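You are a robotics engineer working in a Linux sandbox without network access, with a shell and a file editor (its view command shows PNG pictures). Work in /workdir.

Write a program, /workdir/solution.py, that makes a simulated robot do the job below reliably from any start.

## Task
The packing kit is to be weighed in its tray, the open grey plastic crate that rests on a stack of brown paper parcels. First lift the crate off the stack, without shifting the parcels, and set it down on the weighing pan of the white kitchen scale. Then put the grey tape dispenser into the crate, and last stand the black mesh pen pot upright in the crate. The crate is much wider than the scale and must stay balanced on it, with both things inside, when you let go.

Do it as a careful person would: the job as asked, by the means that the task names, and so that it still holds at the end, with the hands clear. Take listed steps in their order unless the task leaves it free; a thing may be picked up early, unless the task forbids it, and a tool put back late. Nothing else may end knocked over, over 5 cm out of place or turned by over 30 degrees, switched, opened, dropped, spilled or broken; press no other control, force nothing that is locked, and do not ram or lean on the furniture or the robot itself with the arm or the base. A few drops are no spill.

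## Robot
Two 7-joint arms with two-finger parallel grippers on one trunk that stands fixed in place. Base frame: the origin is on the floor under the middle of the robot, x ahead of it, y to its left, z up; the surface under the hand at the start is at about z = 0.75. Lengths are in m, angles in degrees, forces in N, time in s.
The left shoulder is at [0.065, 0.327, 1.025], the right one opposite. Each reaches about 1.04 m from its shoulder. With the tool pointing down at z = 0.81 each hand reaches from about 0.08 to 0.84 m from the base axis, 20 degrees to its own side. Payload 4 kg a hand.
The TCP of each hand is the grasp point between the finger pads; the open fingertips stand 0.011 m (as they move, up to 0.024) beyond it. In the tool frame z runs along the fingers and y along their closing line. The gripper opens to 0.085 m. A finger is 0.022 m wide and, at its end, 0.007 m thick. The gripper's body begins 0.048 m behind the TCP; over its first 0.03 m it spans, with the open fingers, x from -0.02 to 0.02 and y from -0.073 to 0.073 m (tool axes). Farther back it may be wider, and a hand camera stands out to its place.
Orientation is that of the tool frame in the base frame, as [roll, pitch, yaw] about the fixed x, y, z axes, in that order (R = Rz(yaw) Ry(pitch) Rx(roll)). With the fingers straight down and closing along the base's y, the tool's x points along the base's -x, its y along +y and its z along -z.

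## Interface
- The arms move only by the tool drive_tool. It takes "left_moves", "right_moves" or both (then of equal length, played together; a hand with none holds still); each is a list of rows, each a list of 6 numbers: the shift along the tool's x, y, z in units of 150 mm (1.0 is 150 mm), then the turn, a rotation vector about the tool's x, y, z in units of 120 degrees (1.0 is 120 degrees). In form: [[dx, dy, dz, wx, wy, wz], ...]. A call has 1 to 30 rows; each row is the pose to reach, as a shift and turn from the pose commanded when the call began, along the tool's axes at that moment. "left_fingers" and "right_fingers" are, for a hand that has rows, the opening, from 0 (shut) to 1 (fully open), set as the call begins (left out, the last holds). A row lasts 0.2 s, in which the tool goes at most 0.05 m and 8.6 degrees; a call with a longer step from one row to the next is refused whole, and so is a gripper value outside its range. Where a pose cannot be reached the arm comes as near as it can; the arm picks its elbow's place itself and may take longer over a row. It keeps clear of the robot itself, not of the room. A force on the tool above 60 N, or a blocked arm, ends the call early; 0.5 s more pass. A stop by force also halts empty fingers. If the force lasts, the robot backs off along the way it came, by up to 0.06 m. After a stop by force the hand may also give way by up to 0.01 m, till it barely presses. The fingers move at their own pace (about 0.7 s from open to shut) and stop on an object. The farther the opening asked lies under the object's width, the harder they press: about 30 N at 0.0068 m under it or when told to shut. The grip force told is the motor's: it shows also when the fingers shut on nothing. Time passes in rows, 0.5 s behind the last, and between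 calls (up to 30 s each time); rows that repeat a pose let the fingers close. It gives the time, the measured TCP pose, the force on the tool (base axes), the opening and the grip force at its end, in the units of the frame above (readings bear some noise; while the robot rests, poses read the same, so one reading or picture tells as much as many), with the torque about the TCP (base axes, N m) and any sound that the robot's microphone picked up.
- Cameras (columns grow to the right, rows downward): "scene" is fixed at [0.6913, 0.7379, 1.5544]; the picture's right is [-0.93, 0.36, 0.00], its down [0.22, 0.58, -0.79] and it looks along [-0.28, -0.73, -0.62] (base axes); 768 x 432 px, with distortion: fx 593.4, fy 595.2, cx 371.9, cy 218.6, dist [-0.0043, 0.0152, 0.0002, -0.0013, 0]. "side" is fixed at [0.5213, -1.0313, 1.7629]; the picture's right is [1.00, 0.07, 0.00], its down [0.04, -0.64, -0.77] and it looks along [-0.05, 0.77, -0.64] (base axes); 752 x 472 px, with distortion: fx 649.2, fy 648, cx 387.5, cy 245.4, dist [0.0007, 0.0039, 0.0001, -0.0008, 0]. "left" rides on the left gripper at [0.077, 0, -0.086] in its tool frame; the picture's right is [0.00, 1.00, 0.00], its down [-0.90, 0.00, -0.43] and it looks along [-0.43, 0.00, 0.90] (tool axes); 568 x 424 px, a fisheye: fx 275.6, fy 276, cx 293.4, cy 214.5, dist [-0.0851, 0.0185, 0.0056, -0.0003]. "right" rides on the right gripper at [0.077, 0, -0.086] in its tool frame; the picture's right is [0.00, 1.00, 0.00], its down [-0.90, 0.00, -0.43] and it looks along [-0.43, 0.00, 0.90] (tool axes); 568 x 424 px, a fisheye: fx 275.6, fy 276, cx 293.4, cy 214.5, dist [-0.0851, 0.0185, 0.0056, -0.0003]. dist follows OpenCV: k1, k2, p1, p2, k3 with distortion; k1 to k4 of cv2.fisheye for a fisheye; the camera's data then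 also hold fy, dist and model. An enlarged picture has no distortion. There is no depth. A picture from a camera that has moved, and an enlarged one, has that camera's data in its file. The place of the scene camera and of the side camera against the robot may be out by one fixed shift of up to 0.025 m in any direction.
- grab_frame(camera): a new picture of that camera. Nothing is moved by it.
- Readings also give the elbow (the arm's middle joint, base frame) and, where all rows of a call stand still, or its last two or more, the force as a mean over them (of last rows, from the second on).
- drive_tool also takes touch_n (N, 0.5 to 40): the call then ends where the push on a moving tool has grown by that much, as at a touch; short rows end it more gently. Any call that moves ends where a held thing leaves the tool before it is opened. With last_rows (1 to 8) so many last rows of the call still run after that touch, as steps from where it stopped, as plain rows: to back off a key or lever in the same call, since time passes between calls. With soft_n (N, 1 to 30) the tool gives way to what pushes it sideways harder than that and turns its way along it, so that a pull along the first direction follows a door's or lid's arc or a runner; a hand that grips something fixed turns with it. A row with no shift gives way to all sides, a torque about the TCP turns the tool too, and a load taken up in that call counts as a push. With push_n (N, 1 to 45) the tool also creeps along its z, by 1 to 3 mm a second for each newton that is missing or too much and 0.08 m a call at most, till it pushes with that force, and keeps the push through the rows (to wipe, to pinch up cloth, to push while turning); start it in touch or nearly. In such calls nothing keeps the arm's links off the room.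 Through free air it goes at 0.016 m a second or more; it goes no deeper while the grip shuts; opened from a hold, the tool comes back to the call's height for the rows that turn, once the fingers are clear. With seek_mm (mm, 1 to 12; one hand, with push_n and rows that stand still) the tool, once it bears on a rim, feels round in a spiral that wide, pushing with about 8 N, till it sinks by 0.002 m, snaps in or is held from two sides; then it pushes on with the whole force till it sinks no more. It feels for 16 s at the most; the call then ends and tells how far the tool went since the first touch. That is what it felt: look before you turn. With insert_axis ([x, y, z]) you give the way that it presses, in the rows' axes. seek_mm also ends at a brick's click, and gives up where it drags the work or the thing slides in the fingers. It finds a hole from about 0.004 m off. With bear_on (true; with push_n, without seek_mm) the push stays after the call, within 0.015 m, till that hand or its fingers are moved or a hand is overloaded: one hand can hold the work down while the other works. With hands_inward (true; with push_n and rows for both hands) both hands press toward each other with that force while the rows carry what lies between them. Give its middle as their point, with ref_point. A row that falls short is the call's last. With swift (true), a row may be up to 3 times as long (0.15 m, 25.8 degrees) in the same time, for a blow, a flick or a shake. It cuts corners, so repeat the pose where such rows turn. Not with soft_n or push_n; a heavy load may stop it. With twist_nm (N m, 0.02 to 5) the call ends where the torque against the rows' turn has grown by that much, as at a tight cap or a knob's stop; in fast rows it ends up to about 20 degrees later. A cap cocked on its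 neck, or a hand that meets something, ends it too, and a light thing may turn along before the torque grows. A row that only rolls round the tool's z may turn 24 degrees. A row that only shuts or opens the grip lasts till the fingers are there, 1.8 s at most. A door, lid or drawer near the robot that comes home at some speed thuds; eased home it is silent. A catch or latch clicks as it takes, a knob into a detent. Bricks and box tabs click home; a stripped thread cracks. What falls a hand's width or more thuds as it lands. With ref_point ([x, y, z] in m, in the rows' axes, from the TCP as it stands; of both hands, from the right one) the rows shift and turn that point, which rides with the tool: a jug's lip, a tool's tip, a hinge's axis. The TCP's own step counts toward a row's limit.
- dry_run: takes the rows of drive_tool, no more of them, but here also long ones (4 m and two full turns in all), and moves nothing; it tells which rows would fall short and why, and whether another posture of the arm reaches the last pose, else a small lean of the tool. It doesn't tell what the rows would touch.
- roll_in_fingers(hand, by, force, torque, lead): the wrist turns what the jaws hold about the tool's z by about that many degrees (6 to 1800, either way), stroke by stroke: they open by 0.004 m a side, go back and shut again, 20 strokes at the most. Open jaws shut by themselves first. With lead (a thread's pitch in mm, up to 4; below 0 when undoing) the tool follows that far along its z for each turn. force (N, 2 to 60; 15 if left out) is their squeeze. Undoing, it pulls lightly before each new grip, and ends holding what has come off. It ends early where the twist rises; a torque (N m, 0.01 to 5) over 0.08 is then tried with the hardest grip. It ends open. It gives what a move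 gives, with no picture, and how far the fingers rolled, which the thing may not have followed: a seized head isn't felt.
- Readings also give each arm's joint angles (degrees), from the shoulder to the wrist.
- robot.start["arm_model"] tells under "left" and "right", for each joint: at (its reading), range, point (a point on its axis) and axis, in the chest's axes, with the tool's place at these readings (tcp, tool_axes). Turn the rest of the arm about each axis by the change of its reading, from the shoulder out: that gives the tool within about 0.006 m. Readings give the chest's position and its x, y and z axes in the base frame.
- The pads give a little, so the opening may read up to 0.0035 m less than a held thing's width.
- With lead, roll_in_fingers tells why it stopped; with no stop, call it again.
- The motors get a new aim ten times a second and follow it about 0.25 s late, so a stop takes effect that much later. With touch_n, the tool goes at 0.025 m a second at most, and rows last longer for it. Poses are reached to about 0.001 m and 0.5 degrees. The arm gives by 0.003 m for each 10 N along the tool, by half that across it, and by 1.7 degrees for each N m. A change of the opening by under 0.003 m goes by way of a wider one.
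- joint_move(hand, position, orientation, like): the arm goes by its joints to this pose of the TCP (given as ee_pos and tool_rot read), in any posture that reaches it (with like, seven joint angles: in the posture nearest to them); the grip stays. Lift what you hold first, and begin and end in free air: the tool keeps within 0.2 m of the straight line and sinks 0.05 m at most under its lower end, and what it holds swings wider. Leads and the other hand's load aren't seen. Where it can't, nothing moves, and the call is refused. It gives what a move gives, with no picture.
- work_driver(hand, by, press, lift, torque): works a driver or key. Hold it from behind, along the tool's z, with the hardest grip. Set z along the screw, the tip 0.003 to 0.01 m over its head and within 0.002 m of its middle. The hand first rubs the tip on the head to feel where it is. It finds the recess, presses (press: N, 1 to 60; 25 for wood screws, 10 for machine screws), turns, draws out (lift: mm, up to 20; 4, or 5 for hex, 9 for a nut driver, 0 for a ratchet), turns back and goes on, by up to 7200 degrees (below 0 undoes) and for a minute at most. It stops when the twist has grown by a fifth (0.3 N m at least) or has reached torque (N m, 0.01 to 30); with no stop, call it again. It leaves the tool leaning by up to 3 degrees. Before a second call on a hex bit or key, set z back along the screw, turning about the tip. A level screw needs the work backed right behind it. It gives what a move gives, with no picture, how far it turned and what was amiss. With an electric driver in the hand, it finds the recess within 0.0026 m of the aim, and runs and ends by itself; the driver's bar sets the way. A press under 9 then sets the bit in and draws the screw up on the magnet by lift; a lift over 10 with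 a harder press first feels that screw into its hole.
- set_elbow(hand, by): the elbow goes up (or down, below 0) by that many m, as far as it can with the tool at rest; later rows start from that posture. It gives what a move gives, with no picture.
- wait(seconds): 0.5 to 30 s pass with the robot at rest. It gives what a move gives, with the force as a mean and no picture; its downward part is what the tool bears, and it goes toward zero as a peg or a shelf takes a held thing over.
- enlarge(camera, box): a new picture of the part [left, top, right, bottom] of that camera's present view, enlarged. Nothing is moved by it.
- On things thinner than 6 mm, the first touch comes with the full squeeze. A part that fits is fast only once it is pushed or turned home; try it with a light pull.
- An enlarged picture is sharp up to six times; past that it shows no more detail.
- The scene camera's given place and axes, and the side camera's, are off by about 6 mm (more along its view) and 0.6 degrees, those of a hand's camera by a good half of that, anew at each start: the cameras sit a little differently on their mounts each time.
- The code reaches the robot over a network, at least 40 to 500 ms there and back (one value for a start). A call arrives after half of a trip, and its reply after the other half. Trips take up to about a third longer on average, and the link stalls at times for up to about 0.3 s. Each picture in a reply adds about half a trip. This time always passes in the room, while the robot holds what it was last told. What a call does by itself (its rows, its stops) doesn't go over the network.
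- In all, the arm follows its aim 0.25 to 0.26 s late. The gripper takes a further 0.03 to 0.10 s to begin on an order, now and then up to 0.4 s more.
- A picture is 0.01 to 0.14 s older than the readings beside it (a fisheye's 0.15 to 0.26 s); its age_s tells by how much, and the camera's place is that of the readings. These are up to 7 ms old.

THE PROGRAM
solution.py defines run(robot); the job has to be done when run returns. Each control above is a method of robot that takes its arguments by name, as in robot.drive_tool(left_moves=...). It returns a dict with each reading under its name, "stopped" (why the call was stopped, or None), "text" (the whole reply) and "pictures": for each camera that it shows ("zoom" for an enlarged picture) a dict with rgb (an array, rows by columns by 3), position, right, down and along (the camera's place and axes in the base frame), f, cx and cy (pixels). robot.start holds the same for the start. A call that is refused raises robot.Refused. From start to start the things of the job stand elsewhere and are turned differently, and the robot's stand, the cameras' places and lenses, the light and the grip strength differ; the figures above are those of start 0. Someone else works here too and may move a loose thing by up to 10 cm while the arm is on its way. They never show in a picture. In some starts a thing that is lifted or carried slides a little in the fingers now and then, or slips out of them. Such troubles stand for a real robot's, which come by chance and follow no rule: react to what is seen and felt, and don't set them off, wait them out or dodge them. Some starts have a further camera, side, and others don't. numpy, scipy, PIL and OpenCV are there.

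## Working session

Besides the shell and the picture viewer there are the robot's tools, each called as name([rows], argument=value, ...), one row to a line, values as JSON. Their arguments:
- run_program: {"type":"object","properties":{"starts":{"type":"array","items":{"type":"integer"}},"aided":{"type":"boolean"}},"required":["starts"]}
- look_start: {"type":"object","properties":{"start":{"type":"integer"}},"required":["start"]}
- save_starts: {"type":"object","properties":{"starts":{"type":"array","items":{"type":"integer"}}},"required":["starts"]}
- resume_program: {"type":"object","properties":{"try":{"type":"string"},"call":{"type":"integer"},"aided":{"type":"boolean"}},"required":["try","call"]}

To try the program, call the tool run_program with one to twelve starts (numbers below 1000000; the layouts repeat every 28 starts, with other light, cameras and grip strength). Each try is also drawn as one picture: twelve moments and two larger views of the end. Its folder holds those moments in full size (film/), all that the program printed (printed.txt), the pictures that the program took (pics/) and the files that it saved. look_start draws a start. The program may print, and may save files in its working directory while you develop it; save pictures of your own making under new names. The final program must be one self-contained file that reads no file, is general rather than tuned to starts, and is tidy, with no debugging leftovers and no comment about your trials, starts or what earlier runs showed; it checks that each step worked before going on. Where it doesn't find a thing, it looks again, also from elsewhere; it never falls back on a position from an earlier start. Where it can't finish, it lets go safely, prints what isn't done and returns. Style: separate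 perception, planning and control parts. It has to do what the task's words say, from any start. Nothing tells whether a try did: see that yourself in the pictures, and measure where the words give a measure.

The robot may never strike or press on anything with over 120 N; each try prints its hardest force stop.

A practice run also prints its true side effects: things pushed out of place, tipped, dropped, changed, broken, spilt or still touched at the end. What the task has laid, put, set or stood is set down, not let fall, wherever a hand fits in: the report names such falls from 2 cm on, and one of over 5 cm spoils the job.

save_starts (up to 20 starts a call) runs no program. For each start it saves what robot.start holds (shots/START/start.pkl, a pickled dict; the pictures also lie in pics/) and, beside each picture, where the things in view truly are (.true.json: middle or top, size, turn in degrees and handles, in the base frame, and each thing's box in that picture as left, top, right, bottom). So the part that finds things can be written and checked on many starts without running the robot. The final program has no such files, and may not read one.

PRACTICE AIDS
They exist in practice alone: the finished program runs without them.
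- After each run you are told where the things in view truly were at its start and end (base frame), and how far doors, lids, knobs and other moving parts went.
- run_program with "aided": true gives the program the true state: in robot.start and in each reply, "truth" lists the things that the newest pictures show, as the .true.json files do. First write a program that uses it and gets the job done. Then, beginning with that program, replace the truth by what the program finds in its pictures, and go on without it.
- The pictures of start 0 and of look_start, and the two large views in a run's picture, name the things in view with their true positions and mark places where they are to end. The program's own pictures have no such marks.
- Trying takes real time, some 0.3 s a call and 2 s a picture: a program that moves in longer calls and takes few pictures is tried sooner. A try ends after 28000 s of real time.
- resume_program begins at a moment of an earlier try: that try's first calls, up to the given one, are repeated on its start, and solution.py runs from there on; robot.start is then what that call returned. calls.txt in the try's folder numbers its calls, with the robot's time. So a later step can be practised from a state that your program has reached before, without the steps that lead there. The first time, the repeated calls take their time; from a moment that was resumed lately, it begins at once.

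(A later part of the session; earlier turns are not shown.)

run_program(starts=[168,169,170,171,172,173,174,175,176,177,178,179], aided=false)

```text
start 168: the program ran to its end; ended at 638 s after 270 calls; force stops 0; side effects: blank pack was pushed out of place; picture: runs/039_start168/film.png
truly, at the start (base frame, m): delivery crate middle [0.41, 0.25, 0.92], turned -90.0 degrees; kitchen scale pan top [0.458, -0.15, 0.768], turned -90.0 degrees; tape dispenser middle [0.324, -0.349, 0.786], turned 23.0 degrees; crate top [0.41, 0.25, 0.872], turned -90.0 degrees; pen pot middle [0.771, 0.115, 0.799], turned -28.0 degrees; wrapped pack of box blanks middle [0.41, 0.25, 0.832], turned -90.0 degrees; wrapped pack of box blanks middle [0.41, 0.25, 0.777], turned -90.0 degrees; kitchen scale tare button middle [0.354, -0.205, 0.769], slid to -0.0 (shut 0.0, open 0.002); kitchen scale middle [0.44, -0.15, 0.759], turned -90.0 degrees
truly, at the end (base frame, m): delivery crate middle [0.53, 0.003, 0.823], turned -87.0 degrees; kitchen scale pan top [0.458, -0.15, 0.768], turned -90.0 degrees; tape dispenser middle [0.379, -0.49, 0.786], turned 26.0 degrees; crate top [0.53, 0.0, 0.775], turned -87.0 degrees; pen pot middle [0.771, 0.115, 0.799], turned -28.0 degrees; wrapped pack of box blanks middle [0.4, 0.381, 0.832], turned -87.0 degrees; wrapped pack of box blanks middle [0.4, 0.38, 0.777], turned -88.0 degrees; ink pad middle [0.549, -0.555, 0.757], turned -90.0 degrees; marker pen middle [0.58, -0.67, 0.759], turned -2.0 degrees
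truly, parts that move: kitchen scale tare button slides from 0 (shut) to 2 (open) mm: -0 at the start, -0 to -0 on the way, -0 at the end; desk fan vanes turns from 0 (shut) to 180 (open) degrees: -0 at the start, -0 to -0 on the way, -0 at the end; desk fan speed dial turns from 0 (shut) to 120 (open) degrees: 0 at the start, 0 to 0 on the way, 0 at the end; top green box blank tuck flap turns from 90 (shut) to 0 (open) degrees: -0.1 at the start, -0.1 to -0.1 on the way, -0.1 at the end; green box blank tuck flap turns from 90 (shut) to 0 (open) degrees: 0 at the start, 0 to 0 on the way, 0 at the end; ink pad lid turns from 0 (shut) to 180 (open) degrees: 180 at the start, 180 to 180 on the way, 180 at the end; green box blank tuck flap turns from 90 (shut) to 0 (open) degrees: 0 at the start, 0 to 0 on the way, 0 at the end; green box blank tuck flap turns from 90 (shut) to 0 (open) degrees: 0 at the start, 0 to 0 on the way, 0 at the end
The dispenser is set aside first.
Setback: the dispenser has moved.
The dispenser is set aside first.
The crate goes back onto the parcels for now: the dispenser is too close to it.
The dispenser is set aside first.
Setback: the held thing slipped out of the fingers.
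Setback: the fingers got no proper hold on the crate.
Setback: the fingers got no proper hold on the crate.
Setback: the fingers got no proper hold on the crate.
Setback: the fingers got no proper hold on the crate.
Setback: the fingers got no proper hold on the crate.
Setback: the fingers got no proper hold on the crate.
Not done: the crate isn't seen to be set down on the scale's pan; the tape dispenser isn't seen to be set down in the crate; the pen pot isn't seen to be stood upright in the crate.

start 169: the program ran to its end; ended at 316 s after 112 calls; force stops 0; side effects: none; picture: runs/039_start169/film.png
truly, at the start (base frame, m): delivery crate middle [0.46, 0.3, 0.92], turned -90.0 degrees; kitchen scale pan top [0.508, -0.1, 0.768], turned -90.0 degrees; tape dispenser middle [0.379, -0.492, 0.786], turned -178.0 degrees; crate top [0.46, 0.3, 0.872], turned -90.0 degrees; pen pot middle [0.69, 0.042, 0.799], turned 35.0 degrees; kitchen scale tare button middle [0.404, -0.155, 0.769], slid to -0.0 (shut 0.0, open 0.002); kitchen scale middle [0.49, -0.1, 0.759], turned -90.0 degrees; wrapped pack of box blanks middle [0.46, 0.3, 0.832], turned -90.0 degrees
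truly, at the end (base frame, m): delivery crate middle [0.56, -0.101, 0.828], turned -81.0 degrees; kitchen scale pan top [0.508, -0.1, 0.768], turned -90.0 degrees; tape dispenser middle [0.536, -0.133, 0.816], turned -180.0 degrees; crate top [0.56, -0.101, 0.78], turned -81.0 degrees; pen pot middle [0.505, -0.036, 0.829], turned 41.0 degrees; wrapped pack of box blanks middle [0.46, 0.3, 0.832], turned -90.0 degrees
truly, parts that move: kitchen scale tare button slides from 0 (shut) to 2 (open) mm: -0 at the start, -0 to -0 on the way, -0 at the end; desk fan vanes turns from 0 (shut) to 180 (open) degrees: -0 at the start, -0 to -0 on the way, -0 at the end; desk fan speed dial turns from 0 (shut) to 120 (open) degrees: 0 at the start, 0 to 0 on the way, 0 at the end; top green box blank tuck flap turns from 90 (shut) to 0 (open) degrees: -0.1 at the start, -0.1 to -0.1 on the way, -0.1 at the end; green box blank tuck flap turns from 90 (shut) to 0 (open) degrees: 0 at the start, 0 to 0 on the way, 0 at the end; top green box blank left dust flap turns from 90 (shut) to 0 (open) degrees: 0 at the start, 0 to 0 on the way, 0 at the end; top green box blank left back hook flap turns from 90 (shut) to 0 (open) degrees: -0 at the start, -0 to -0 on the way, -0 at the end; green box blank left back hook flap turns from 90 (shut) to 0 (open) degrees: -0 at the start, -0 to -0 on the way, -0 at the end
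The pot is set aside first.
Done: the kit stands in its crate on the scale.

start 170: the program ran to its end; ended at 397 s after 168 calls; force stops 0; side effects: none; picture: runs/039_start170/film.png
truly, at the start (base frame, m): delivery crate middle [0.41, 0.3, 0.92], turned -90.0 degrees; kitchen scale pan top [0.458, -0.1, 0.768], turned -90.0 degrees; tape dispenser middle [0.428, -0.451, 0.786], turned 53.0 degrees; crate top [0.41, 0.3, 0.872], turned -90.0 degrees; pen pot middle [0.65, 0.154, 0.799], turned 153.0 degrees; wrapped pack of box blanks middle [0.41, 0.3, 0.832], turned -90.0 degrees; kitchen scale middle [0.44, -0.1, 0.759], turned -90.0 degrees; kitchen scale tare button middle [0.354, -0.155, 0.769], slid to -0.0 (shut 0.0, open 0.002); desk fan vanes middle [0.793, -0.09, 1.015], turned to -0.0 degrees (shut 0.0, open 180.0); wrapped pack of box blanks middle [0.41, 0.3, 0.777], turned -90.0 degrees; desk fan speed dial middle [0.765, -0.09, 0.797], turned to 0.0 degrees (shut 0.0, open 120.0); order card middle [0.55, -0.35, 0.75], turned -88.0 degrees
truly, at the end (base frame, m): delivery crate middle [0.509, -0.099, 0.828], turned -81.0 degrees; kitchen scale pan top [0.458, -0.1, 0.768], turned -90.0 degrees; tape dispenser middle [0.468, -0.136, 0.816], turned 75.0 degrees; crate top [0.509, -0.099, 0.78], turned -81.0 degrees; pen pot middle [0.489, 0.006, 0.829], turned -164.0 degrees; wrapped pack of box blanks middle [0.41, 0.3, 0.832], turned -90.0 degrees; ink pad middle [0.549, -0.505, 0.757], turned -90.0 degrees; marker pen middle [0.58, -0.62, 0.759], turned -2.0 degrees; sponge middle [0.58, -0.72, 0.766]
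truly, parts that move: kitchen scale tare button slides from 0 (shut) to 2 (open) mm: -0 at the start, -0 to -0 on the way, -0 at the end; desk fan vanes turns from 0 (shut) to 180 (open) degrees: -0 at the start, -0 to -0 on the way, -0 at the end; desk fan speed dial turns from 0 (shut) to 120 (open) degrees: 0 at the start, 0 to 0 on the way, 0 at the end; top green box blank tuck flap turns from 90 (shut) to 0 (open) degrees: -0.1 at the start, -0.1 to -0.1 on the way, -0.1 at the end; green box blank tuck flap turns from 90 (shut) to 0 (open) degrees: 0 at the start, 0 to 0 on the way, 0 at the end; top green box blank left dust flap turns from 90 (shut) to 0 (open) degrees: 0 at the start, 0 to 0 on the way, 0 at the end; top green box blank left back hook flap turns from 90 (shut) to 0 (open) degrees: -0 at the start, -0 to -0 on the way, -0 at the end; green box blank left back hook flap turns from 90 (shut) to 0 (open) degrees: -0 at the start, -0 to -0 on the way, -0 at the end
The pot is set aside first.
Setback: the held thing slipped out of the fingers.
Setback: the held thing slipped out of the fingers.
Setback: the held thing slipped out of the fingers.
Done: the kit stands in its crate on the scale.

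start 171: the program ran to its end; ended at 243 s after 88 calls; force stops 0; side effects: none; picture: runs/039_start171/film.png
truly, at the start (base frame, m): delivery crate middle [0.46, 0.35, 0.92], turned -90.0 degrees; kitchen scale pan top [0.508, -0.05, 0.768], turned -90.0 degrees; tape dispenser middle [0.504, -0.406, 0.786], turned 90.0 degrees; crate top [0.46, 0.35, 0.872], turned -90.0 degrees; pen pot middle [0.9, 0.179, 0.799], turned -75.0 degrees; wrapped pack of box blanks middle [0.46, 0.35, 0.832], turned -90.0 degrees; kitchen scale tare button middle [0.404, -0.105, 0.769], slid to -0.0 (shut 0.0, open 0.002); kitchen scale middle [0.49, -0.05, 0.759], turned -90.0 degrees; wrapped pack of box blanks middle [0.46, 0.35, 0.777], turned -90.0 degrees; desk fan vanes middle [0.843, -0.04, 1.015], turned to -0.0 degrees (shut 0.0, open 180.0)
truly, at the end (base frame, m): delivery crate middle [0.559, -0.053, 0.828], turned -80.0 degrees; kitchen scale pan top [0.508, -0.05, 0.768], turned -90.0 degrees; tape dispenser middle [0.52, -0.09, 0.816], turned 90.0 degrees; crate top [0.559, -0.053, 0.78], turned -80.0 degrees; pen pot middle [0.525, 0.048, 0.829], turned -104.0 degrees; wrapped pack of box blanks middle [0.46, 0.35, 0.832], turned -90.0 degrees; wrapped pack of box blanks middle [0.46, 0.35, 0.777], turned -90.0 degrees
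truly, parts that move: kitchen scale tare button slides from 0 (shut) to 2 (open) mm: -0 at the start, -0 to -0 on the way, -0 at the end; desk fan vanes turns from 0 (shut) to 180 (open) degrees: -0 at the start, -0 to -0 on the way, -0 at the end; green box blank tuck flap turns from 90 (shut) to 0 (open) degrees: 0 at the start, 0 to 0 on the way, 0 at the end; top green box blank tuck flap turns from 90 (shut) to 0 (open) degrees: -0.1 at the start, -0.1 to -0.1 on the way, -0.1 at the end; top green box blank right dust flap turns from 90 (shut) to 0 (open) degrees: -0 at the start, -0 to -0 on the way, -0 at the end; green box blank right dust flap turns from 90 (shut) to 0 (open) degrees: -0 at the start, -0 to -0 on the way, -0 at the end; green box blank right dust flap turns from 90 (shut) to 0 (open) degrees: -0 at the start, -0 to -0 on the way, -0 at the end; top green box blank lid turns from 90 (shut) to 0 (open) degrees: 0 at the start, 0 to 0 on the way, 0 at the end
Done: the kit stands in its crate on the scale.

start 172: the program ran to its end; ended at 288 s after 110 calls; force stops 0; side effects: none; picture: runs/039_start172/film.png
truly, at the start (base frame, m): delivery crate middle [0.46, 0.3, 0.92], turned -90.0 degrees; kitchen scale pan top [0.508, -0.1, 0.768], turned -90.0 degrees; tape dispenser middle [0.389, -0.372, 0.786], turned 14.0 degrees; crate top [0.46, 0.3, 0.872], turned -90.0 degrees; pen pot middle [0.673, 0.058, 0.799], turned -135.0 degrees; wrapped pack of box blanks middle [0.46, 0.3, 0.832], turned -90.0 degrees; kitchen scale middle [0.49, -0.1, 0.759], turned -90.0 degrees; kitchen scale tare button middle [0.404, -0.155, 0.769], slid to -0.0 (shut 0.0, open 0.002); wrapped pack of box blanks middle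 [0.46, 0.3, 0.777], turned -90.0 degrees; desk fan vanes middle [0.843, -0.09, 1.015], turned to -0.0 degrees (shut 0.0, open 180.0)
truly, at the end (base frame, m): delivery crate middle [0.561, -0.102, 0.828], turned -80.0 degrees; kitchen scale pan top [0.508, -0.1, 0.768], turned -90.0 degrees; tape dispenser middle [0.536, -0.136, 0.816], turned 15.0 degrees; crate top [0.561, -0.102, 0.78], turned -80.0 degrees; pen pot middle [0.517, -0.017, 0.829], turned -175.0 degrees; wrapped pack of box blanks middle [0.46, 0.3, 0.832], turned -90.0 degrees
truly, parts that move: kitchen scale tare button slides from 0 (shut) to 2 (open) mm: -0 at the start, -0 to -0 on the way, -0 at the end; desk fan vanes turns from 0 (shut) to 180 (open) degrees: -0 at the start, -0 to -0 on the way, -0 at the end; desk fan speed dial turns from 0 (shut) to 120 (open) degrees: 0 at the start, 0 to 0 on the way, 0 at the end; top green box blank tuck flap turns from 90 (shut) to 0 (open) degrees: -0.1 at the start, -0.1 to -0.1 on the way, -0.1 at the end; green box blank tuck flap turns from 90 (shut) to 0 (open) degrees: 0 at the start, 0 to 0 on the way, 0 at the end; green box blank tuck flap turns from 90 (shut) to 0 (open) degrees: -0 at the start, -0 to -0 on the way, -0 at the end; top green box blank left dust flap turns from 90 (shut) to 0 (open) degrees: 0 at the start, 0 to 0 on the way, 0 at the end; top green box blank left back hook flap turns from 90 (shut) to 0 (open) degrees: -0 at the start, -0 to -0 on the way, -0 at the end
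The pot is set aside first.
Done: the kit stands in its crate on the scale.

start 173: the program ran to its end; ended at 273 s after 99 calls; force stops 0; side effects: none; picture: runs/039_start173/film.png
truly, at the start (base frame, m): delivery crate middle [0.51, 0.35, 0.92], turned -90.0 degrees; kitchen scale pan top [0.558, -0.05, 0.768], turned -90.0 degrees; tape dispenser middle [0.424, -0.535, 0.786], turned 101.0 degrees; crate top [0.51, 0.35, 0.872], turned -90.0 degrees; pen pot middle [0.83, 0.182, 0.799], turned -106.0 degrees; wrapped pack of box blanks middle [0.51, 0.35, 0.832], turned -90.0 degrees; wrapped pack of box blanks middle [0.51, 0.35, 0.777], turned -90.0 degrees; kitchen scale tare button middle [0.454, -0.105, 0.769], slid to -0.0 (shut 0.0, open 0.002)
truly, at the end (base frame, m): delivery crate middle [0.611, -0.051, 0.828], turned -80.0 degrees; kitchen scale pan top [0.558, -0.05, 0.768], turned -90.0 degrees; tape dispenser middle [0.57, -0.09, 0.816], turned 104.0 degrees; crate top [0.611, -0.051, 0.78], turned -80.0 degrees; pen pot middle [0.647, 0.003, 0.829], turned -103.0 degrees; wrapped pack of box blanks middle [0.51, 0.35, 0.832], turned -90.0 degrees
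truly, parts that move: kitchen scale tare button slides from 0 (shut) to 2 (open) mm: -0 at the start, -0 to -0 on the way, -0 at the end; desk fan vanes turns from 0 (shut) to 180 (open) degrees: -0 at the start, -0 to -0 on the way, -0 at the end; top green box blank tuck flap turns from 90 (shut) to 0 (open) degrees: -0.1 at the start, -0.1 to -0.1 on the way, -0.1 at the end; green box blank tuck flap turns from 90 (shut) to 0 (open) degrees: 0 at the start, 0 to 0 on the way, 0 at the end; top green box blank left dust flap turns from 90 (shut) to 0 (open) degrees: 0 at the start, 0 to 0 on the way, 0 at the end; top green box blank lid turns from 90 (shut) to 0 (open) degrees: 0 at the start, 0 to 0 on the way, 0 at the end; top green box blank right dust flap turns from 90 (shut) to 0 (open) degrees: -0 at the start, -0 to -0 on the way, -0 at the end; green box blank right dust flap turns from 90 (shut) to 0 (open) degrees: -0 at the start, -0 to -0 on the way, -0 at the end
Setback: the pot isn't between the fingers.
Setback: the pot has moved.
Done: the kit stands in its crate on the scale.

start 174: the program ran to its end; ended at 284 s after 102 calls; force stops 0; side effects: none; picture: runs/039_start174/film.png
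truly, at the start (base frame, m): delivery crate middle [0.41, 0.3, 0.92], turned -90.0 degrees; kitchen scale pan top [0.458, -0.1, 0.768], turned -90.0 degrees; tape dispenser middle [0.397, -0.419, 0.786], turned -42.0 degrees; crate top [0.41, 0.3, 0.872], turned -90.0 degrees; pen pot middle [0.622, 0.171, 0.799], turned -18.0 degrees; wrapped pack of box blanks middle [0.41, 0.3, 0.832], turned -90.0 degrees; wrapped pack of box blanks middle [0.41, 0.3, 0.777], turned -90.0 degrees; kitchen scale middle [0.44, -0.1, 0.759], turned -90.0 degrees; desk fan vanes middle [0.793, -0.09, 1.015], turned to -0.0 degrees (shut 0.0, open 180.0); kitchen scale tare button middle [0.354, -0.155, 0.769], slid to -0.0 (shut 0.0, open 0.002); top green box blank tuck flap middle [0.598, 0.363, 0.758], turned to -0.1 degrees (shut 90.0, open 0.0); top green box blank left dust flap middle [0.67, 0.275, 0.758], turned to 0.0 degrees (shut 90.0, open 0.0); top green box blank lid middle [0.668, 0.364, 0.758], turned to 0.0 degrees (shut 90.0, open 0.0); top green box blank right dust flap middle [0.667, 0.453, 0.758], turned to -0.0 degrees (shut 90.0, open 0.0); desk fan speed dial middle [0.765, -0.09, 0.797], turned to 0.0 degrees (shut 0.0, open 120.0); green box blank right dust flap middle [0.672, 0.464, 0.756], turned to -0.0 degrees (shut 90.0, open 0.0)
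truly, at the end (base frame, m): delivery crate middle [0.512, -0.103, 0.828], turned -80.0 degrees; kitchen scale pan top [0.458, -0.1, 0.768], turned -90.0 degrees; tape dispenser middle [0.472, -0.138, 0.816], turned -45.0 degrees; crate top [0.512, -0.103, 0.78], turned -80.0 degrees; pen pot middle [0.481, -0.014, 0.829], turned 45.0 degrees; wrapped pack of box blanks middle [0.41, 0.3, 0.832], turned -90.0 degrees; ink pad middle [0.549, -0.505, 0.757], turned -90.0 degrees; marker pen middle [0.58, -0.62, 0.759], turned -2.0 degrees; sponge middle [0.58, -0.72, 0.766]
truly, parts that move: desk fan vanes turns from 0 (shut) to 180 (open) degrees: -0 at the start, -0 to -0 on the way, -0 at the end; kitchen scale tare button slides from 0 (shut) to 2 (open) mm: -0 at the start, -0 to -0 on the way, -0 at the end; top green box blank tuck flap turns from 90 (shut) to 0 (open) degrees: -0.1 at the start, -0.1 to -0.1 on the way, -0.1 at the end; top green box blank left dust flap turns from 90 (shut) to 0 (open) degrees: 0 at the start, 0 to 0 on the way, 0 at the end; top green box blank lid turns from 90 (shut) to 0 (open) degrees: 0 at the start, 0 to 0 on the way, 0 at the end; top green box blank right dust flap turns from 90 (shut) to 0 (open) degrees: -0 at the start, -0 to -0 on the way, -0 at the end; desk fan speed dial turns from 0 (shut) to 120 (open) degrees: 0 at the start, 0 to 0 on the way, 0 at the end; green box blank right dust flap turns from 90 (shut) to 0 (open) degrees: -0 at the start, -0 to -0 on the way, -0 at the end
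Setback: the dispenser isn't seen where it was.
Done: the kit stands in its crate on the scale.

start 175: the program ran to its end; ended at 323 s after 110 calls; force stops 0; side effects: none; picture: runs/039_start175/film.png
truly, at the start (base frame, m): delivery crate middle [0.51, 0.25, 0.92], turned -90.0 degrees; kitchen scale pan top [0.558, -0.15, 0.768], turned -90.0 degrees; tape dispenser middle [0.485, -0.454, 0.786], turned 175.0 degrees; crate top [0.51, 0.25, 0.872], turned -90.0 degrees; pen pot middle [0.77, 0.066, 0.799], turned 53.0 degrees; wrapped pack of box blanks middle [0.51, 0.25, 0.832], turned -90.0 degrees; wrapped pack of box blanks middle [0.51, 0.25, 0.777], turned -90.0 degrees; kitchen scale tare button middle [0.454, -0.205, 0.769], slid to -0.0 (shut 0.0, open 0.002); kitchen scale middle [0.54, -0.15, 0.759], turned -90.0 degrees
truly, at the end (base frame, m): delivery crate middle [0.608, -0.152, 0.828], turned -81.0 degrees; kitchen scale pan top [0.558, -0.15, 0.768], turned -90.0 degrees; tape dispenser middle [0.566, -0.189, 0.816], turned 135.0 degrees; crate top [0.608, -0.152, 0.78], turned -81.0 degrees; pen pot middle [0.594, -0.063, 0.829], turned 112.0 degrees
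truly, parts that move: kitchen scale tare button slides from 0 (shut) to 2 (open) mm: -0 at the start, -0 to -0 on the way, -0 at the end; desk fan vanes turns from 0 (shut) to 180 (open) degrees: -0 at the start, -0 to -0 on the way, -0 at the end; top green box blank left dust flap turns from 90 (shut) to 0 (open) degrees: 0 at the start, 0 to 0 on the way, 0 at the end; top green box blank tuck flap turns from 90 (shut) to 0 (open) degrees: -0.1 at the start, -0.1 to -0.1 on the way, -0.1 at the end; green box blank tuck flap turns from 90 (shut) to 0 (open) degrees: 0 at the start, 0 to 0 on the way, 0 at the end; top green box blank lid turns from 90 (shut) to 0 (open) degrees: 0 at the start, 0 to 0 on the way, 0 at the end; green box blank tuck flap turns from 90 (shut) to 0 (open) degrees: 0 at the start, 0 to 0 on the way, 0 at the end; top green box blank left back hook flap turns from 90 (shut) to 0 (open) degrees: -0 at the start, -0 to -0 on the way, -0 at the end
The pot is set aside first.
Done: the kit stands in its crate on the scale.

start 176: the program ran to its end; ended at 302 s after 109 calls; force stops 0; side effects: none; picture: runs/039_start176/film.png
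truly, at the start (base frame, m): delivery crate middle [0.51, 0.35, 0.92], turned -90.0 degrees; kitchen scale pan top [0.558, -0.05, 0.768], turned -90.0 degrees; tape dispenser middle [0.394, -0.461, 0.786], turned -147.0 degrees; crate top [0.51, 0.35, 0.872], turned -90.0 degrees; pen pot middle [0.791, 0.207, 0.799], turned -165.0 degrees; kitchen scale tare button middle [0.454, -0.105, 0.769], slid to -0.0 (shut 0.0, open 0.002); kitchen scale middle [0.54, -0.05, 0.759], turned -90.0 degrees; wrapped pack of box blanks middle [0.51, 0.35, 0.832], turned -90.0 degrees; wrapped pack of box blanks middle [0.51, 0.35, 0.777], turned -90.0 degrees; order card middle [0.65, -0.3, 0.75], turned -88.0 degrees; desk fan vanes middle [0.893, -0.04, 1.015], turned to -0.0 degrees (shut 0.0, open 180.0)
truly, at the end (base frame, m): delivery crate middle [0.612, -0.05, 0.828], turned -81.0 degrees; kitchen scale pan top [0.558, -0.05, 0.768], turned -90.0 degrees; tape dispenser middle [0.571, -0.082, 0.816], turned -105.0 degrees; crate top [0.612, -0.05, 0.78], turned -81.0 degrees; pen pot middle [0.524, 0.043, 0.829], turned 132.0 degrees; wrapped pack of box blanks middle [0.51, 0.35, 0.832], turned -90.0 degrees
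truly, parts that move: kitchen scale tare button slides from 0 (shut) to 2 (open) mm: -0 at the start, -0 to -0 on the way, -0 at the end; desk fan vanes turns from 0 (shut) to 180 (open) degrees: -0 at the start, -0 to -0 on the way, -0 at the end; top green box blank tuck flap turns from 90 (shut) to 0 (open) degrees: -0.1 at the start, -0.1 to -0.1 on the way, -0.1 at the end; green box blank tuck flap turns from 90 (shut) to 0 (open) degrees: 0 at the start, 0 to 0 on the way, 0 at the end; green box blank tuck flap turns from 90 (shut) to 0 (open) degrees: -0 at the start, -0 to -0 on the way, -0 at the end; green box blank tuck flap turns from 90 (shut) to 0 (open) degrees: 0 at the start, 0 to 0 on the way, 0 at the end; top green box blank left dust flap turns from 90 (shut) to 0 (open) degrees: 0 at the start, 0 to 0 on the way, 0 at the end; top green box blank lid turns from 90 (shut) to 0 (open) degrees: 0 at the start, 0 to 0 on the way, 0 at the end
Setback: the dispenser isn't seen where it was.
Done: the kit stands in its crate on the scale.

start 177: the program ran to its end; ended at 326 s after 129 calls; force stops 0; side effects: none; picture: runs/039_start177/film.png
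truly, at the start (base frame, m): delivery crate middle [0.46, 0.3, 0.92], turned -90.0 degrees; kitchen scale pan top [0.508, -0.1, 0.768], turned -90.0 degrees; tape dispenser middle [0.41, -0.52, 0.786], turned -98.0 degrees; crate top [0.46, 0.3, 0.872], turned -90.0 degrees; pen pot middle [0.685, 0.053, 0.799], turned -145.0 degrees; wrapped pack of box blanks middle [0.46, 0.3, 0.832], turned -90.0 degrees; wrapped pack of box blanks middle [0.46, 0.3, 0.777], turned -90.0 degrees; kitchen scale tare button middle [0.404, -0.155, 0.769], slid to -0.0 (shut 0.0, open 0.002); kitchen scale middle [0.49, -0.1, 0.759], turned -90.0 degrees
truly, at the end (base frame, m): delivery crate middle [0.557, -0.103, 0.828], turned -80.0 degrees; kitchen scale pan top [0.508, -0.1, 0.768], turned -90.0 degrees; tape dispenser middle [0.522, -0.138, 0.816], turned -90.0 degrees; crate top [0.557, -0.103, 0.78], turned -80.0 degrees; pen pot middle [0.53, -0.003, 0.829], turned 136.0 degrees; wrapped pack of box blanks middle [0.46, 0.3, 0.832], turned -90.0 degrees
truly, parts that move: kitchen scale tare button slides from 0 (shut) to 2 (open) mm: -0 at the start, -0 to -0 on the way, -0 at the end; desk fan vanes turns from 0 (shut) to 180 (open) degrees: -0 at the start, -0 to -0 on the way, -0 at the end; desk fan speed dial turns from 0 (shut) to 120 (open) degrees: 0 at the start, 0 to 0 on the way, 0 at the end; top green box blank tuck flap turns from 90 (shut) to 0 (open) degrees: -0.1 at the start, -0.1 to -0.1 on the way, -0.1 at the end; green box blank tuck flap turns from 90 (shut) to 0 (open) degrees: 0 at the start, 0 to 0 on the way, 0 at the end; top green box blank left dust flap turns from 90 (shut) to 0 (open) degrees: 0 at the start, 0 to 0 on the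 way, 0 at the end; top green box blank left back hook flap turns from 90 (shut) to 0 (open) degrees: -0 at the start, -0 to -0 on the way, -0 at the end; green box blank left back hook flap turns from 90 (shut) to 0 (open) degrees: -0 at the start, -0 to -0 on the way, -0 at the end
The pot is set aside first.
Setback: a finger met something on its way to the pot.
The pot is set aside first.
Setback: the pot has moved.
The pot is set aside first.
Done: the kit stands in its crate on the scale.

start 178: the program ran to its end; ended at 251 s after 96 calls; force stops 0; side effects: none; picture: runs/039_start178/film.png
truly, at the start (base frame, m): delivery crate middle [0.41, 0.3, 0.92], turned -90.0 degrees; kitchen scale pan top [0.458, -0.1, 0.768], turned -90.0 degrees; tape dispenser middle [0.33, -0.362, 0.786], turned -71.0 degrees; crate top [0.41, 0.3, 0.872], turned -90.0 degrees; pen pot middle [0.773, 0.137, 0.799], turned 123.0 degrees; kitchen scale middle [0.44, -0.1, 0.759], turned -90.0 degrees; kitchen scale tare button middle [0.354, -0.155, 0.769], slid to -0.0 (shut 0.0, open 0.002); desk fan vanes middle [0.793, -0.09, 1.015], turned to -0.0 degrees (shut 0.0, open 180.0); wrapped pack of box blanks middle [0.41, 0.3, 0.832], turned -90.0 degrees; desk fan speed dial middle [0.765, -0.09, 0.797], turned to 0.0 degrees (shut 0.0, open 120.0); wrapped pack of box blanks middle [0.41, 0.3, 0.777], turned -90.0 degrees; order card middle [0.55, -0.35, 0.75], turned -88.0 degrees; desk fan middle [0.835, -0.09, 0.949], turned -90.0 degrees
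truly, at the end (base frame, m): delivery crate middle [0.509, -0.099, 0.828], turned -81.0 degrees; kitchen scale pan top [0.458, -0.1, 0.768], turned -90.0 degrees; tape dispenser middle [0.469, -0.133, 0.816], turned -75.0 degrees; crate top [0.509, -0.099, 0.78], turned -81.0 degrees; pen pot middle [0.549, -0.046, 0.829], turned 130.0 degrees; wrapped pack of box blanks middle [0.41, 0.3, 0.832], turned -90.0 degrees; ink pad middle [0.549, -0.505, 0.757], turned -90.0 degrees; marker pen middle [0.58, -0.62, 0.759], turned -2.0 degrees; sponge middle [0.58, -0.72, 0.766]
truly, parts that move: kitchen scale tare button slides from 0 (shut) to 2 (open) mm: -0 at the start, -0 to -0 on the way, -0 at the end; desk fan vanes turns from 0 (shut) to 180 (open) degrees: -0 at the start, -0 to -0 on the way, -0 at the end; desk fan speed dial turns from 0 (shut) to 120 (open) degrees: 0 at the start, 0 to 0 on the way, 0 at the end; top green box blank tuck flap turns from 90 (shut) to 0 (open) degrees: -0.1 at the start, -0.1 to -0.1 on the way, -0.1 at the end; green box blank tuck flap turns from 90 (shut) to 0 (open) degrees: 0 at the start, 0 to 0 on the way, 0 at the end; green box blank tuck flap turns from 90 (shut) to 0 (open) degrees: -0 at the start, -0 to -0 on the way, -0 at the end; green box blank tuck flap turns from 90 (shut) to 0 (open) degrees: 0 at the start, 0 to 0 on the way, 0 at the end; top green box blank right dust flap turns from 90 (shut) to 0 (open) degrees: -0 at the start, -0 to -0 on the way, -0 at the end
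Setback: the pot isn't between the fingers.
Setback: the pot has moved.
Done: the kit stands in its crate on the scale.

start 179: the program ran to its end; ended at 280 s after 106 calls; force stops 0; side effects: none; picture: runs/039_start179/film.png
truly, at the start (base frame, m): delivery crate middle [0.46, 0.25, 0.92], turned -90.0 degrees; kitchen scale pan top [0.508, -0.15, 0.768], turned -90.0 degrees; tape dispenser middle [0.383, -0.604, 0.786], turned 62.0 degrees; crate top [0.46, 0.25, 0.872], turned -90.0 degrees; pen pot middle [0.669, 0.034, 0.799], turned -171.0 degrees; wrapped pack of box blanks middle [0.46, 0.25, 0.832], turned -90.0 degrees; kitchen scale tare button middle [0.404, -0.205, 0.769], slid to -0.0 (shut 0.0, open 0.002); kitchen scale middle [0.49, -0.15, 0.759], turned -90.0 degrees; wrapped pack of box blanks middle [0.46, 0.25, 0.777], turned -90.0 degrees
truly, at the end (base frame, m): delivery crate middle [0.561, -0.152, 0.828], turned -81.0 degrees; kitchen scale pan top [0.508, -0.15, 0.768], turned -90.0 degrees; tape dispenser middle [0.52, -0.187, 0.816], turned 75.0 degrees; crate top [0.561, -0.152, 0.78], turned -81.0 degrees; pen pot middle [0.544, -0.05, 0.829], turned 88.0 degrees; ink pad middle [0.599, -0.555, 0.757], turned -90.0 degrees
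truly, parts that move: kitchen scale tare button slides from 0 (shut) to 2 (open) mm: -0 at the start, -0 to -0 on the way, -0 at the end; desk fan vanes turns from 0 (shut) to 180 (open) degrees: -0 at the start, -0 to -0 on the way, -0 at the end; desk fan speed dial turns from 0 (shut) to 120 (open) degrees: 0 at the start, 0 to 0 on the way, 0 at the end; top green box blank tuck flap turns from 90 (shut) to 0 (open) degrees: -0.1 at the start, -0.1 to -0.1 on the way, -0.1 at the end; green box blank tuck flap turns from 90 (shut) to 0 (open) degrees: 0 at the start, 0 to 0 on the way, 0 at the end; top green box blank left dust flap turns from 90 (shut) to 0 (open) degrees: 0 at the start, 0 to 0 on the way, 0 at the end; top green box blank left back hook flap turns from 90 (shut) to 0 (open) degrees: -0 at the start, -0 to -0 on the way, -0 at the end; green box blank left back hook flap turns from 90 (shut) to 0 (open) degrees: -0 at the start, -0 to -0 on the way, -0 at the end
The pot is set aside first.
Done: the kit stands in its crate on the scale.
```

```bash
cd /workdir/dev; cd ../runs/039_start168; ls film | tr '\n' ' '; awk '{printf "%s:%s:%s ", $1,$2,substr($4,1,4)}' calls.txt | cut -d' ' -f100-200; ls pics | grep png | tr '\n' ' '
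```

```text
00_0s.png 01_48s.png 02_73s.png 03_93s.png 04_128s.png 05_174s.png 06_219s.png 07_274s.png 08_341s.png 09_404s.png 10_519s.png 11_638s.png 100:239.3:driv 101:240.4:wait 102:241.8:driv 103:242.8:wait 104:245.2:driv 105:247.2:driv 106:247.6:dry_ 107:250.7:driv 108:251.2:dry_ 109:256.0:driv 110:258.1:driv 111:258.2:grab 112:267.2:dry_ 113:273.7:driv 114:273.8:grab 115:283.3:dry_ 116:286.7:driv 117:286.8:grab 118:288.5:driv 119:292.7:driv 120:292.8:grab 121:294.9:driv 122:297.3:driv 123:299.4:driv 124:303.2:driv 125:304.3:wait 126:305.7:driv 127:306.7:wait 128:309.6:driv 129:312.1:driv 130:312.2:grab 131:313.4:dry_ 132:315.4:driv 133:321.6:driv 134:323.7:driv 135:323.8:grab 136:323.9:grab 137:326.2:driv 138:329.4:driv 139:329.4:grab 140:331.6:driv 141:333.9:driv 142:334.0:grab 143:337.5:driv 144:337.5:grab 145:340.7:driv 146:340.8:grab 147:342.2:driv 148:348.4:driv 149:350.4:driv 150:351.5:wait 151:352.6:driv 152:353.7:wait 153:355.5:driv 154:357.4:driv 155:357.5:dry_ 156:362.9:driv 157:363.3:dry_ 158:366.1:driv 159:368.2:driv 160:368.3:grab 161:369.5:dry_ 162:372.4:driv 163:372.5:grab 164:376.8:dry_ 165:383.0:driv 166:384.6:driv 167:384.6:grab 168:386.6:driv 169:390.9:driv 170:391.0:grab 171:393.1:driv 172:396.0:driv 173:398.6:driv 174:400.9:driv 175:403.1:driv 176:404.3:driv 177:407.5:driv 178:412.8:driv 179:414.7:driv 180:417.1:driv 181:417.4:dry_ 182:421.1:driv 183:423.9:driv 184:423.9:grab 185:425.1:dry_ 186:427.4:driv 187:427.5:grab 188:457.6:dry_ 189:461.2:driv 190:461.3:grab 191:491.4:dry_ 192:495.5:driv 193:495.6:grab 194:502.0:dry_ 195:504.0:driv 196:509.0:driv 197:509.0:grab 198:509.1:grab 199:511.2:driv 200:514.4:driv
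000_left.png 000_right.png 000_scene.png 000_side.png 004_right.png 007_left.png 014_right.png 018_right.png 022_right.png 035_right.png 041_left.png 042_right.png 046_left.png 050_right.png 053_right.png 055_right.png 074_right.png 078_right.png 083_right.png 086_right.png 090_right.png 094_right.png 102_left.png 107_left.png 108_right.png 111_left.png 115_right.png 117_right.png 120_right.png 136_right.png 141_right.png 144_right.png 148_right.png 159_right.png 165_left.png 166_right.png 169_left.png 172_right.png 174_right.png 177_right.png 192_right.png 195_right.png 200_right.png 203_right.png 218_right.png 222_right.png 226_right.png 230_right.png 234_left.png 235_right.png 238_left.png 245_left.png 246_right.png 249_left.png 255_left.png 256_right.png 259_left.png 270_left.png 271_right.png 274_left.png 285_left.png 286_right.png 289_left.png 300_left.png 301_right.png 304_left.png 
```

View /workdir/runs/039_start168/film.png

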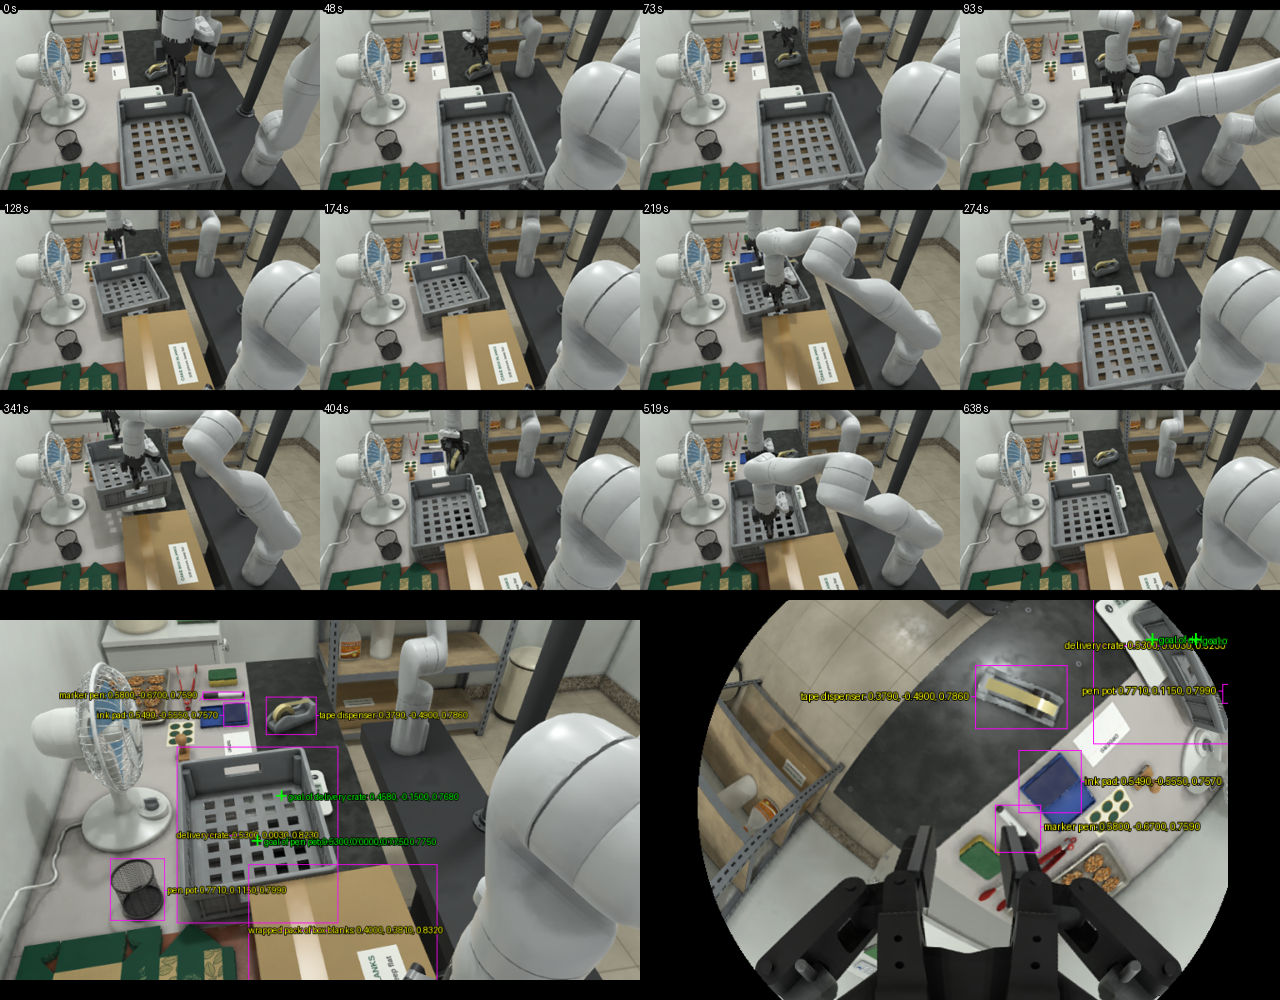

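```bash
cd /workdir; ls runs/039_start168 runs/039_start168/film; cat runs/039_start168/printed.txt; sed -n 150,200p runs/039_start168/calls.txt | cut -c1-260
```

```text
runs/039_start168:
calls.txt
film
film.png
pics
printed.txt
solution.py

runs/039_start168/film:
00_0s.png
01_48s.png
02_73s.png
03_93s.png
04_128s.png
05_174s.png
06_219s.png
07_274s.png
08_341s.png
09_404s.png
10_519s.png
11_638s.png
The dispenser is set aside first.
Setback: the dispenser has moved.
The dispenser is set aside first.
The crate goes back onto the parcels for now: the dispenser is too close to it.
The dispenser is set aside first.
Setback: the held thing slipped out of the fingers.
Setback: the fingers got no proper hold on the crate.
Setback: the fingers got no proper hold on the crate.
Setback: the fingers got no proper hold on the crate.
Setback: the fingers got no proper hold on the crate.
Setback: the fingers got no proper hold on the crate.
Setback: the fingers got no proper hold on the crate.
Not done: the crate isn't seen to be set down on the scale's pan; the tape dispenser isn't seen to be set down in the crate; the pen pot isn't seen to be stood upright in the crate.
150 351.5 s wait
151 352.6 s drive_tool
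152 353.7 s wait
153 355.5 s drive_tool
154 357.4 s drive_tool
155 357.5 s dry_run
156 362.9 s drive_tool
157 363.3 s dry_run
158 366.1 s drive_tool
159 368.2 s drive_tool
160 368.3 s grab_frame
161 369.5 s dry_run
162 372.4 s drive_tool
163 372.5 s grab_frame
164 376.8 s dry_run
165 383.0 s drive_tool
166 384.6 s drive_tool
167 384.6 s grab_frame
168 386.6 s drive_tool
169 390.9 s drive_tool
170 391.0 s grab_frame
171 393.1 s drive_tool
172 396.0 s drive_tool
173 398.6 s drive_tool
174 400.9 s drive_tool
175 403.1 s drive_tool
176 404.3 s drive_tool
177 407.5 s drive_tool
178 412.8 s drive_tool
179 414.7 s drive_tool
180 417.1 s drive_tool
181 417.4 s dry_run
182 421.1 s drive_tool
183 423.9 s drive_tool
184 423.9 s grab_frame
185 425.1 s dry_run
186 427.4 s drive_tool
187 427.5 s grab_frame
188 457.6 s dry_run
189 461.2 s drive_tool
190 461.3 s grab_frame
191 491.4 s dry_run
192 495.5 s drive_tool
193 495.6 s grab_frame
194 502.0 s dry_run
195 504.0 s drive_tool
196 509.0 s drive_tool
197 509.0 s grab_frame
198 509.1 s grab_frame
199 511.2 s drive_tool
200 514.4 s drive_tool
```

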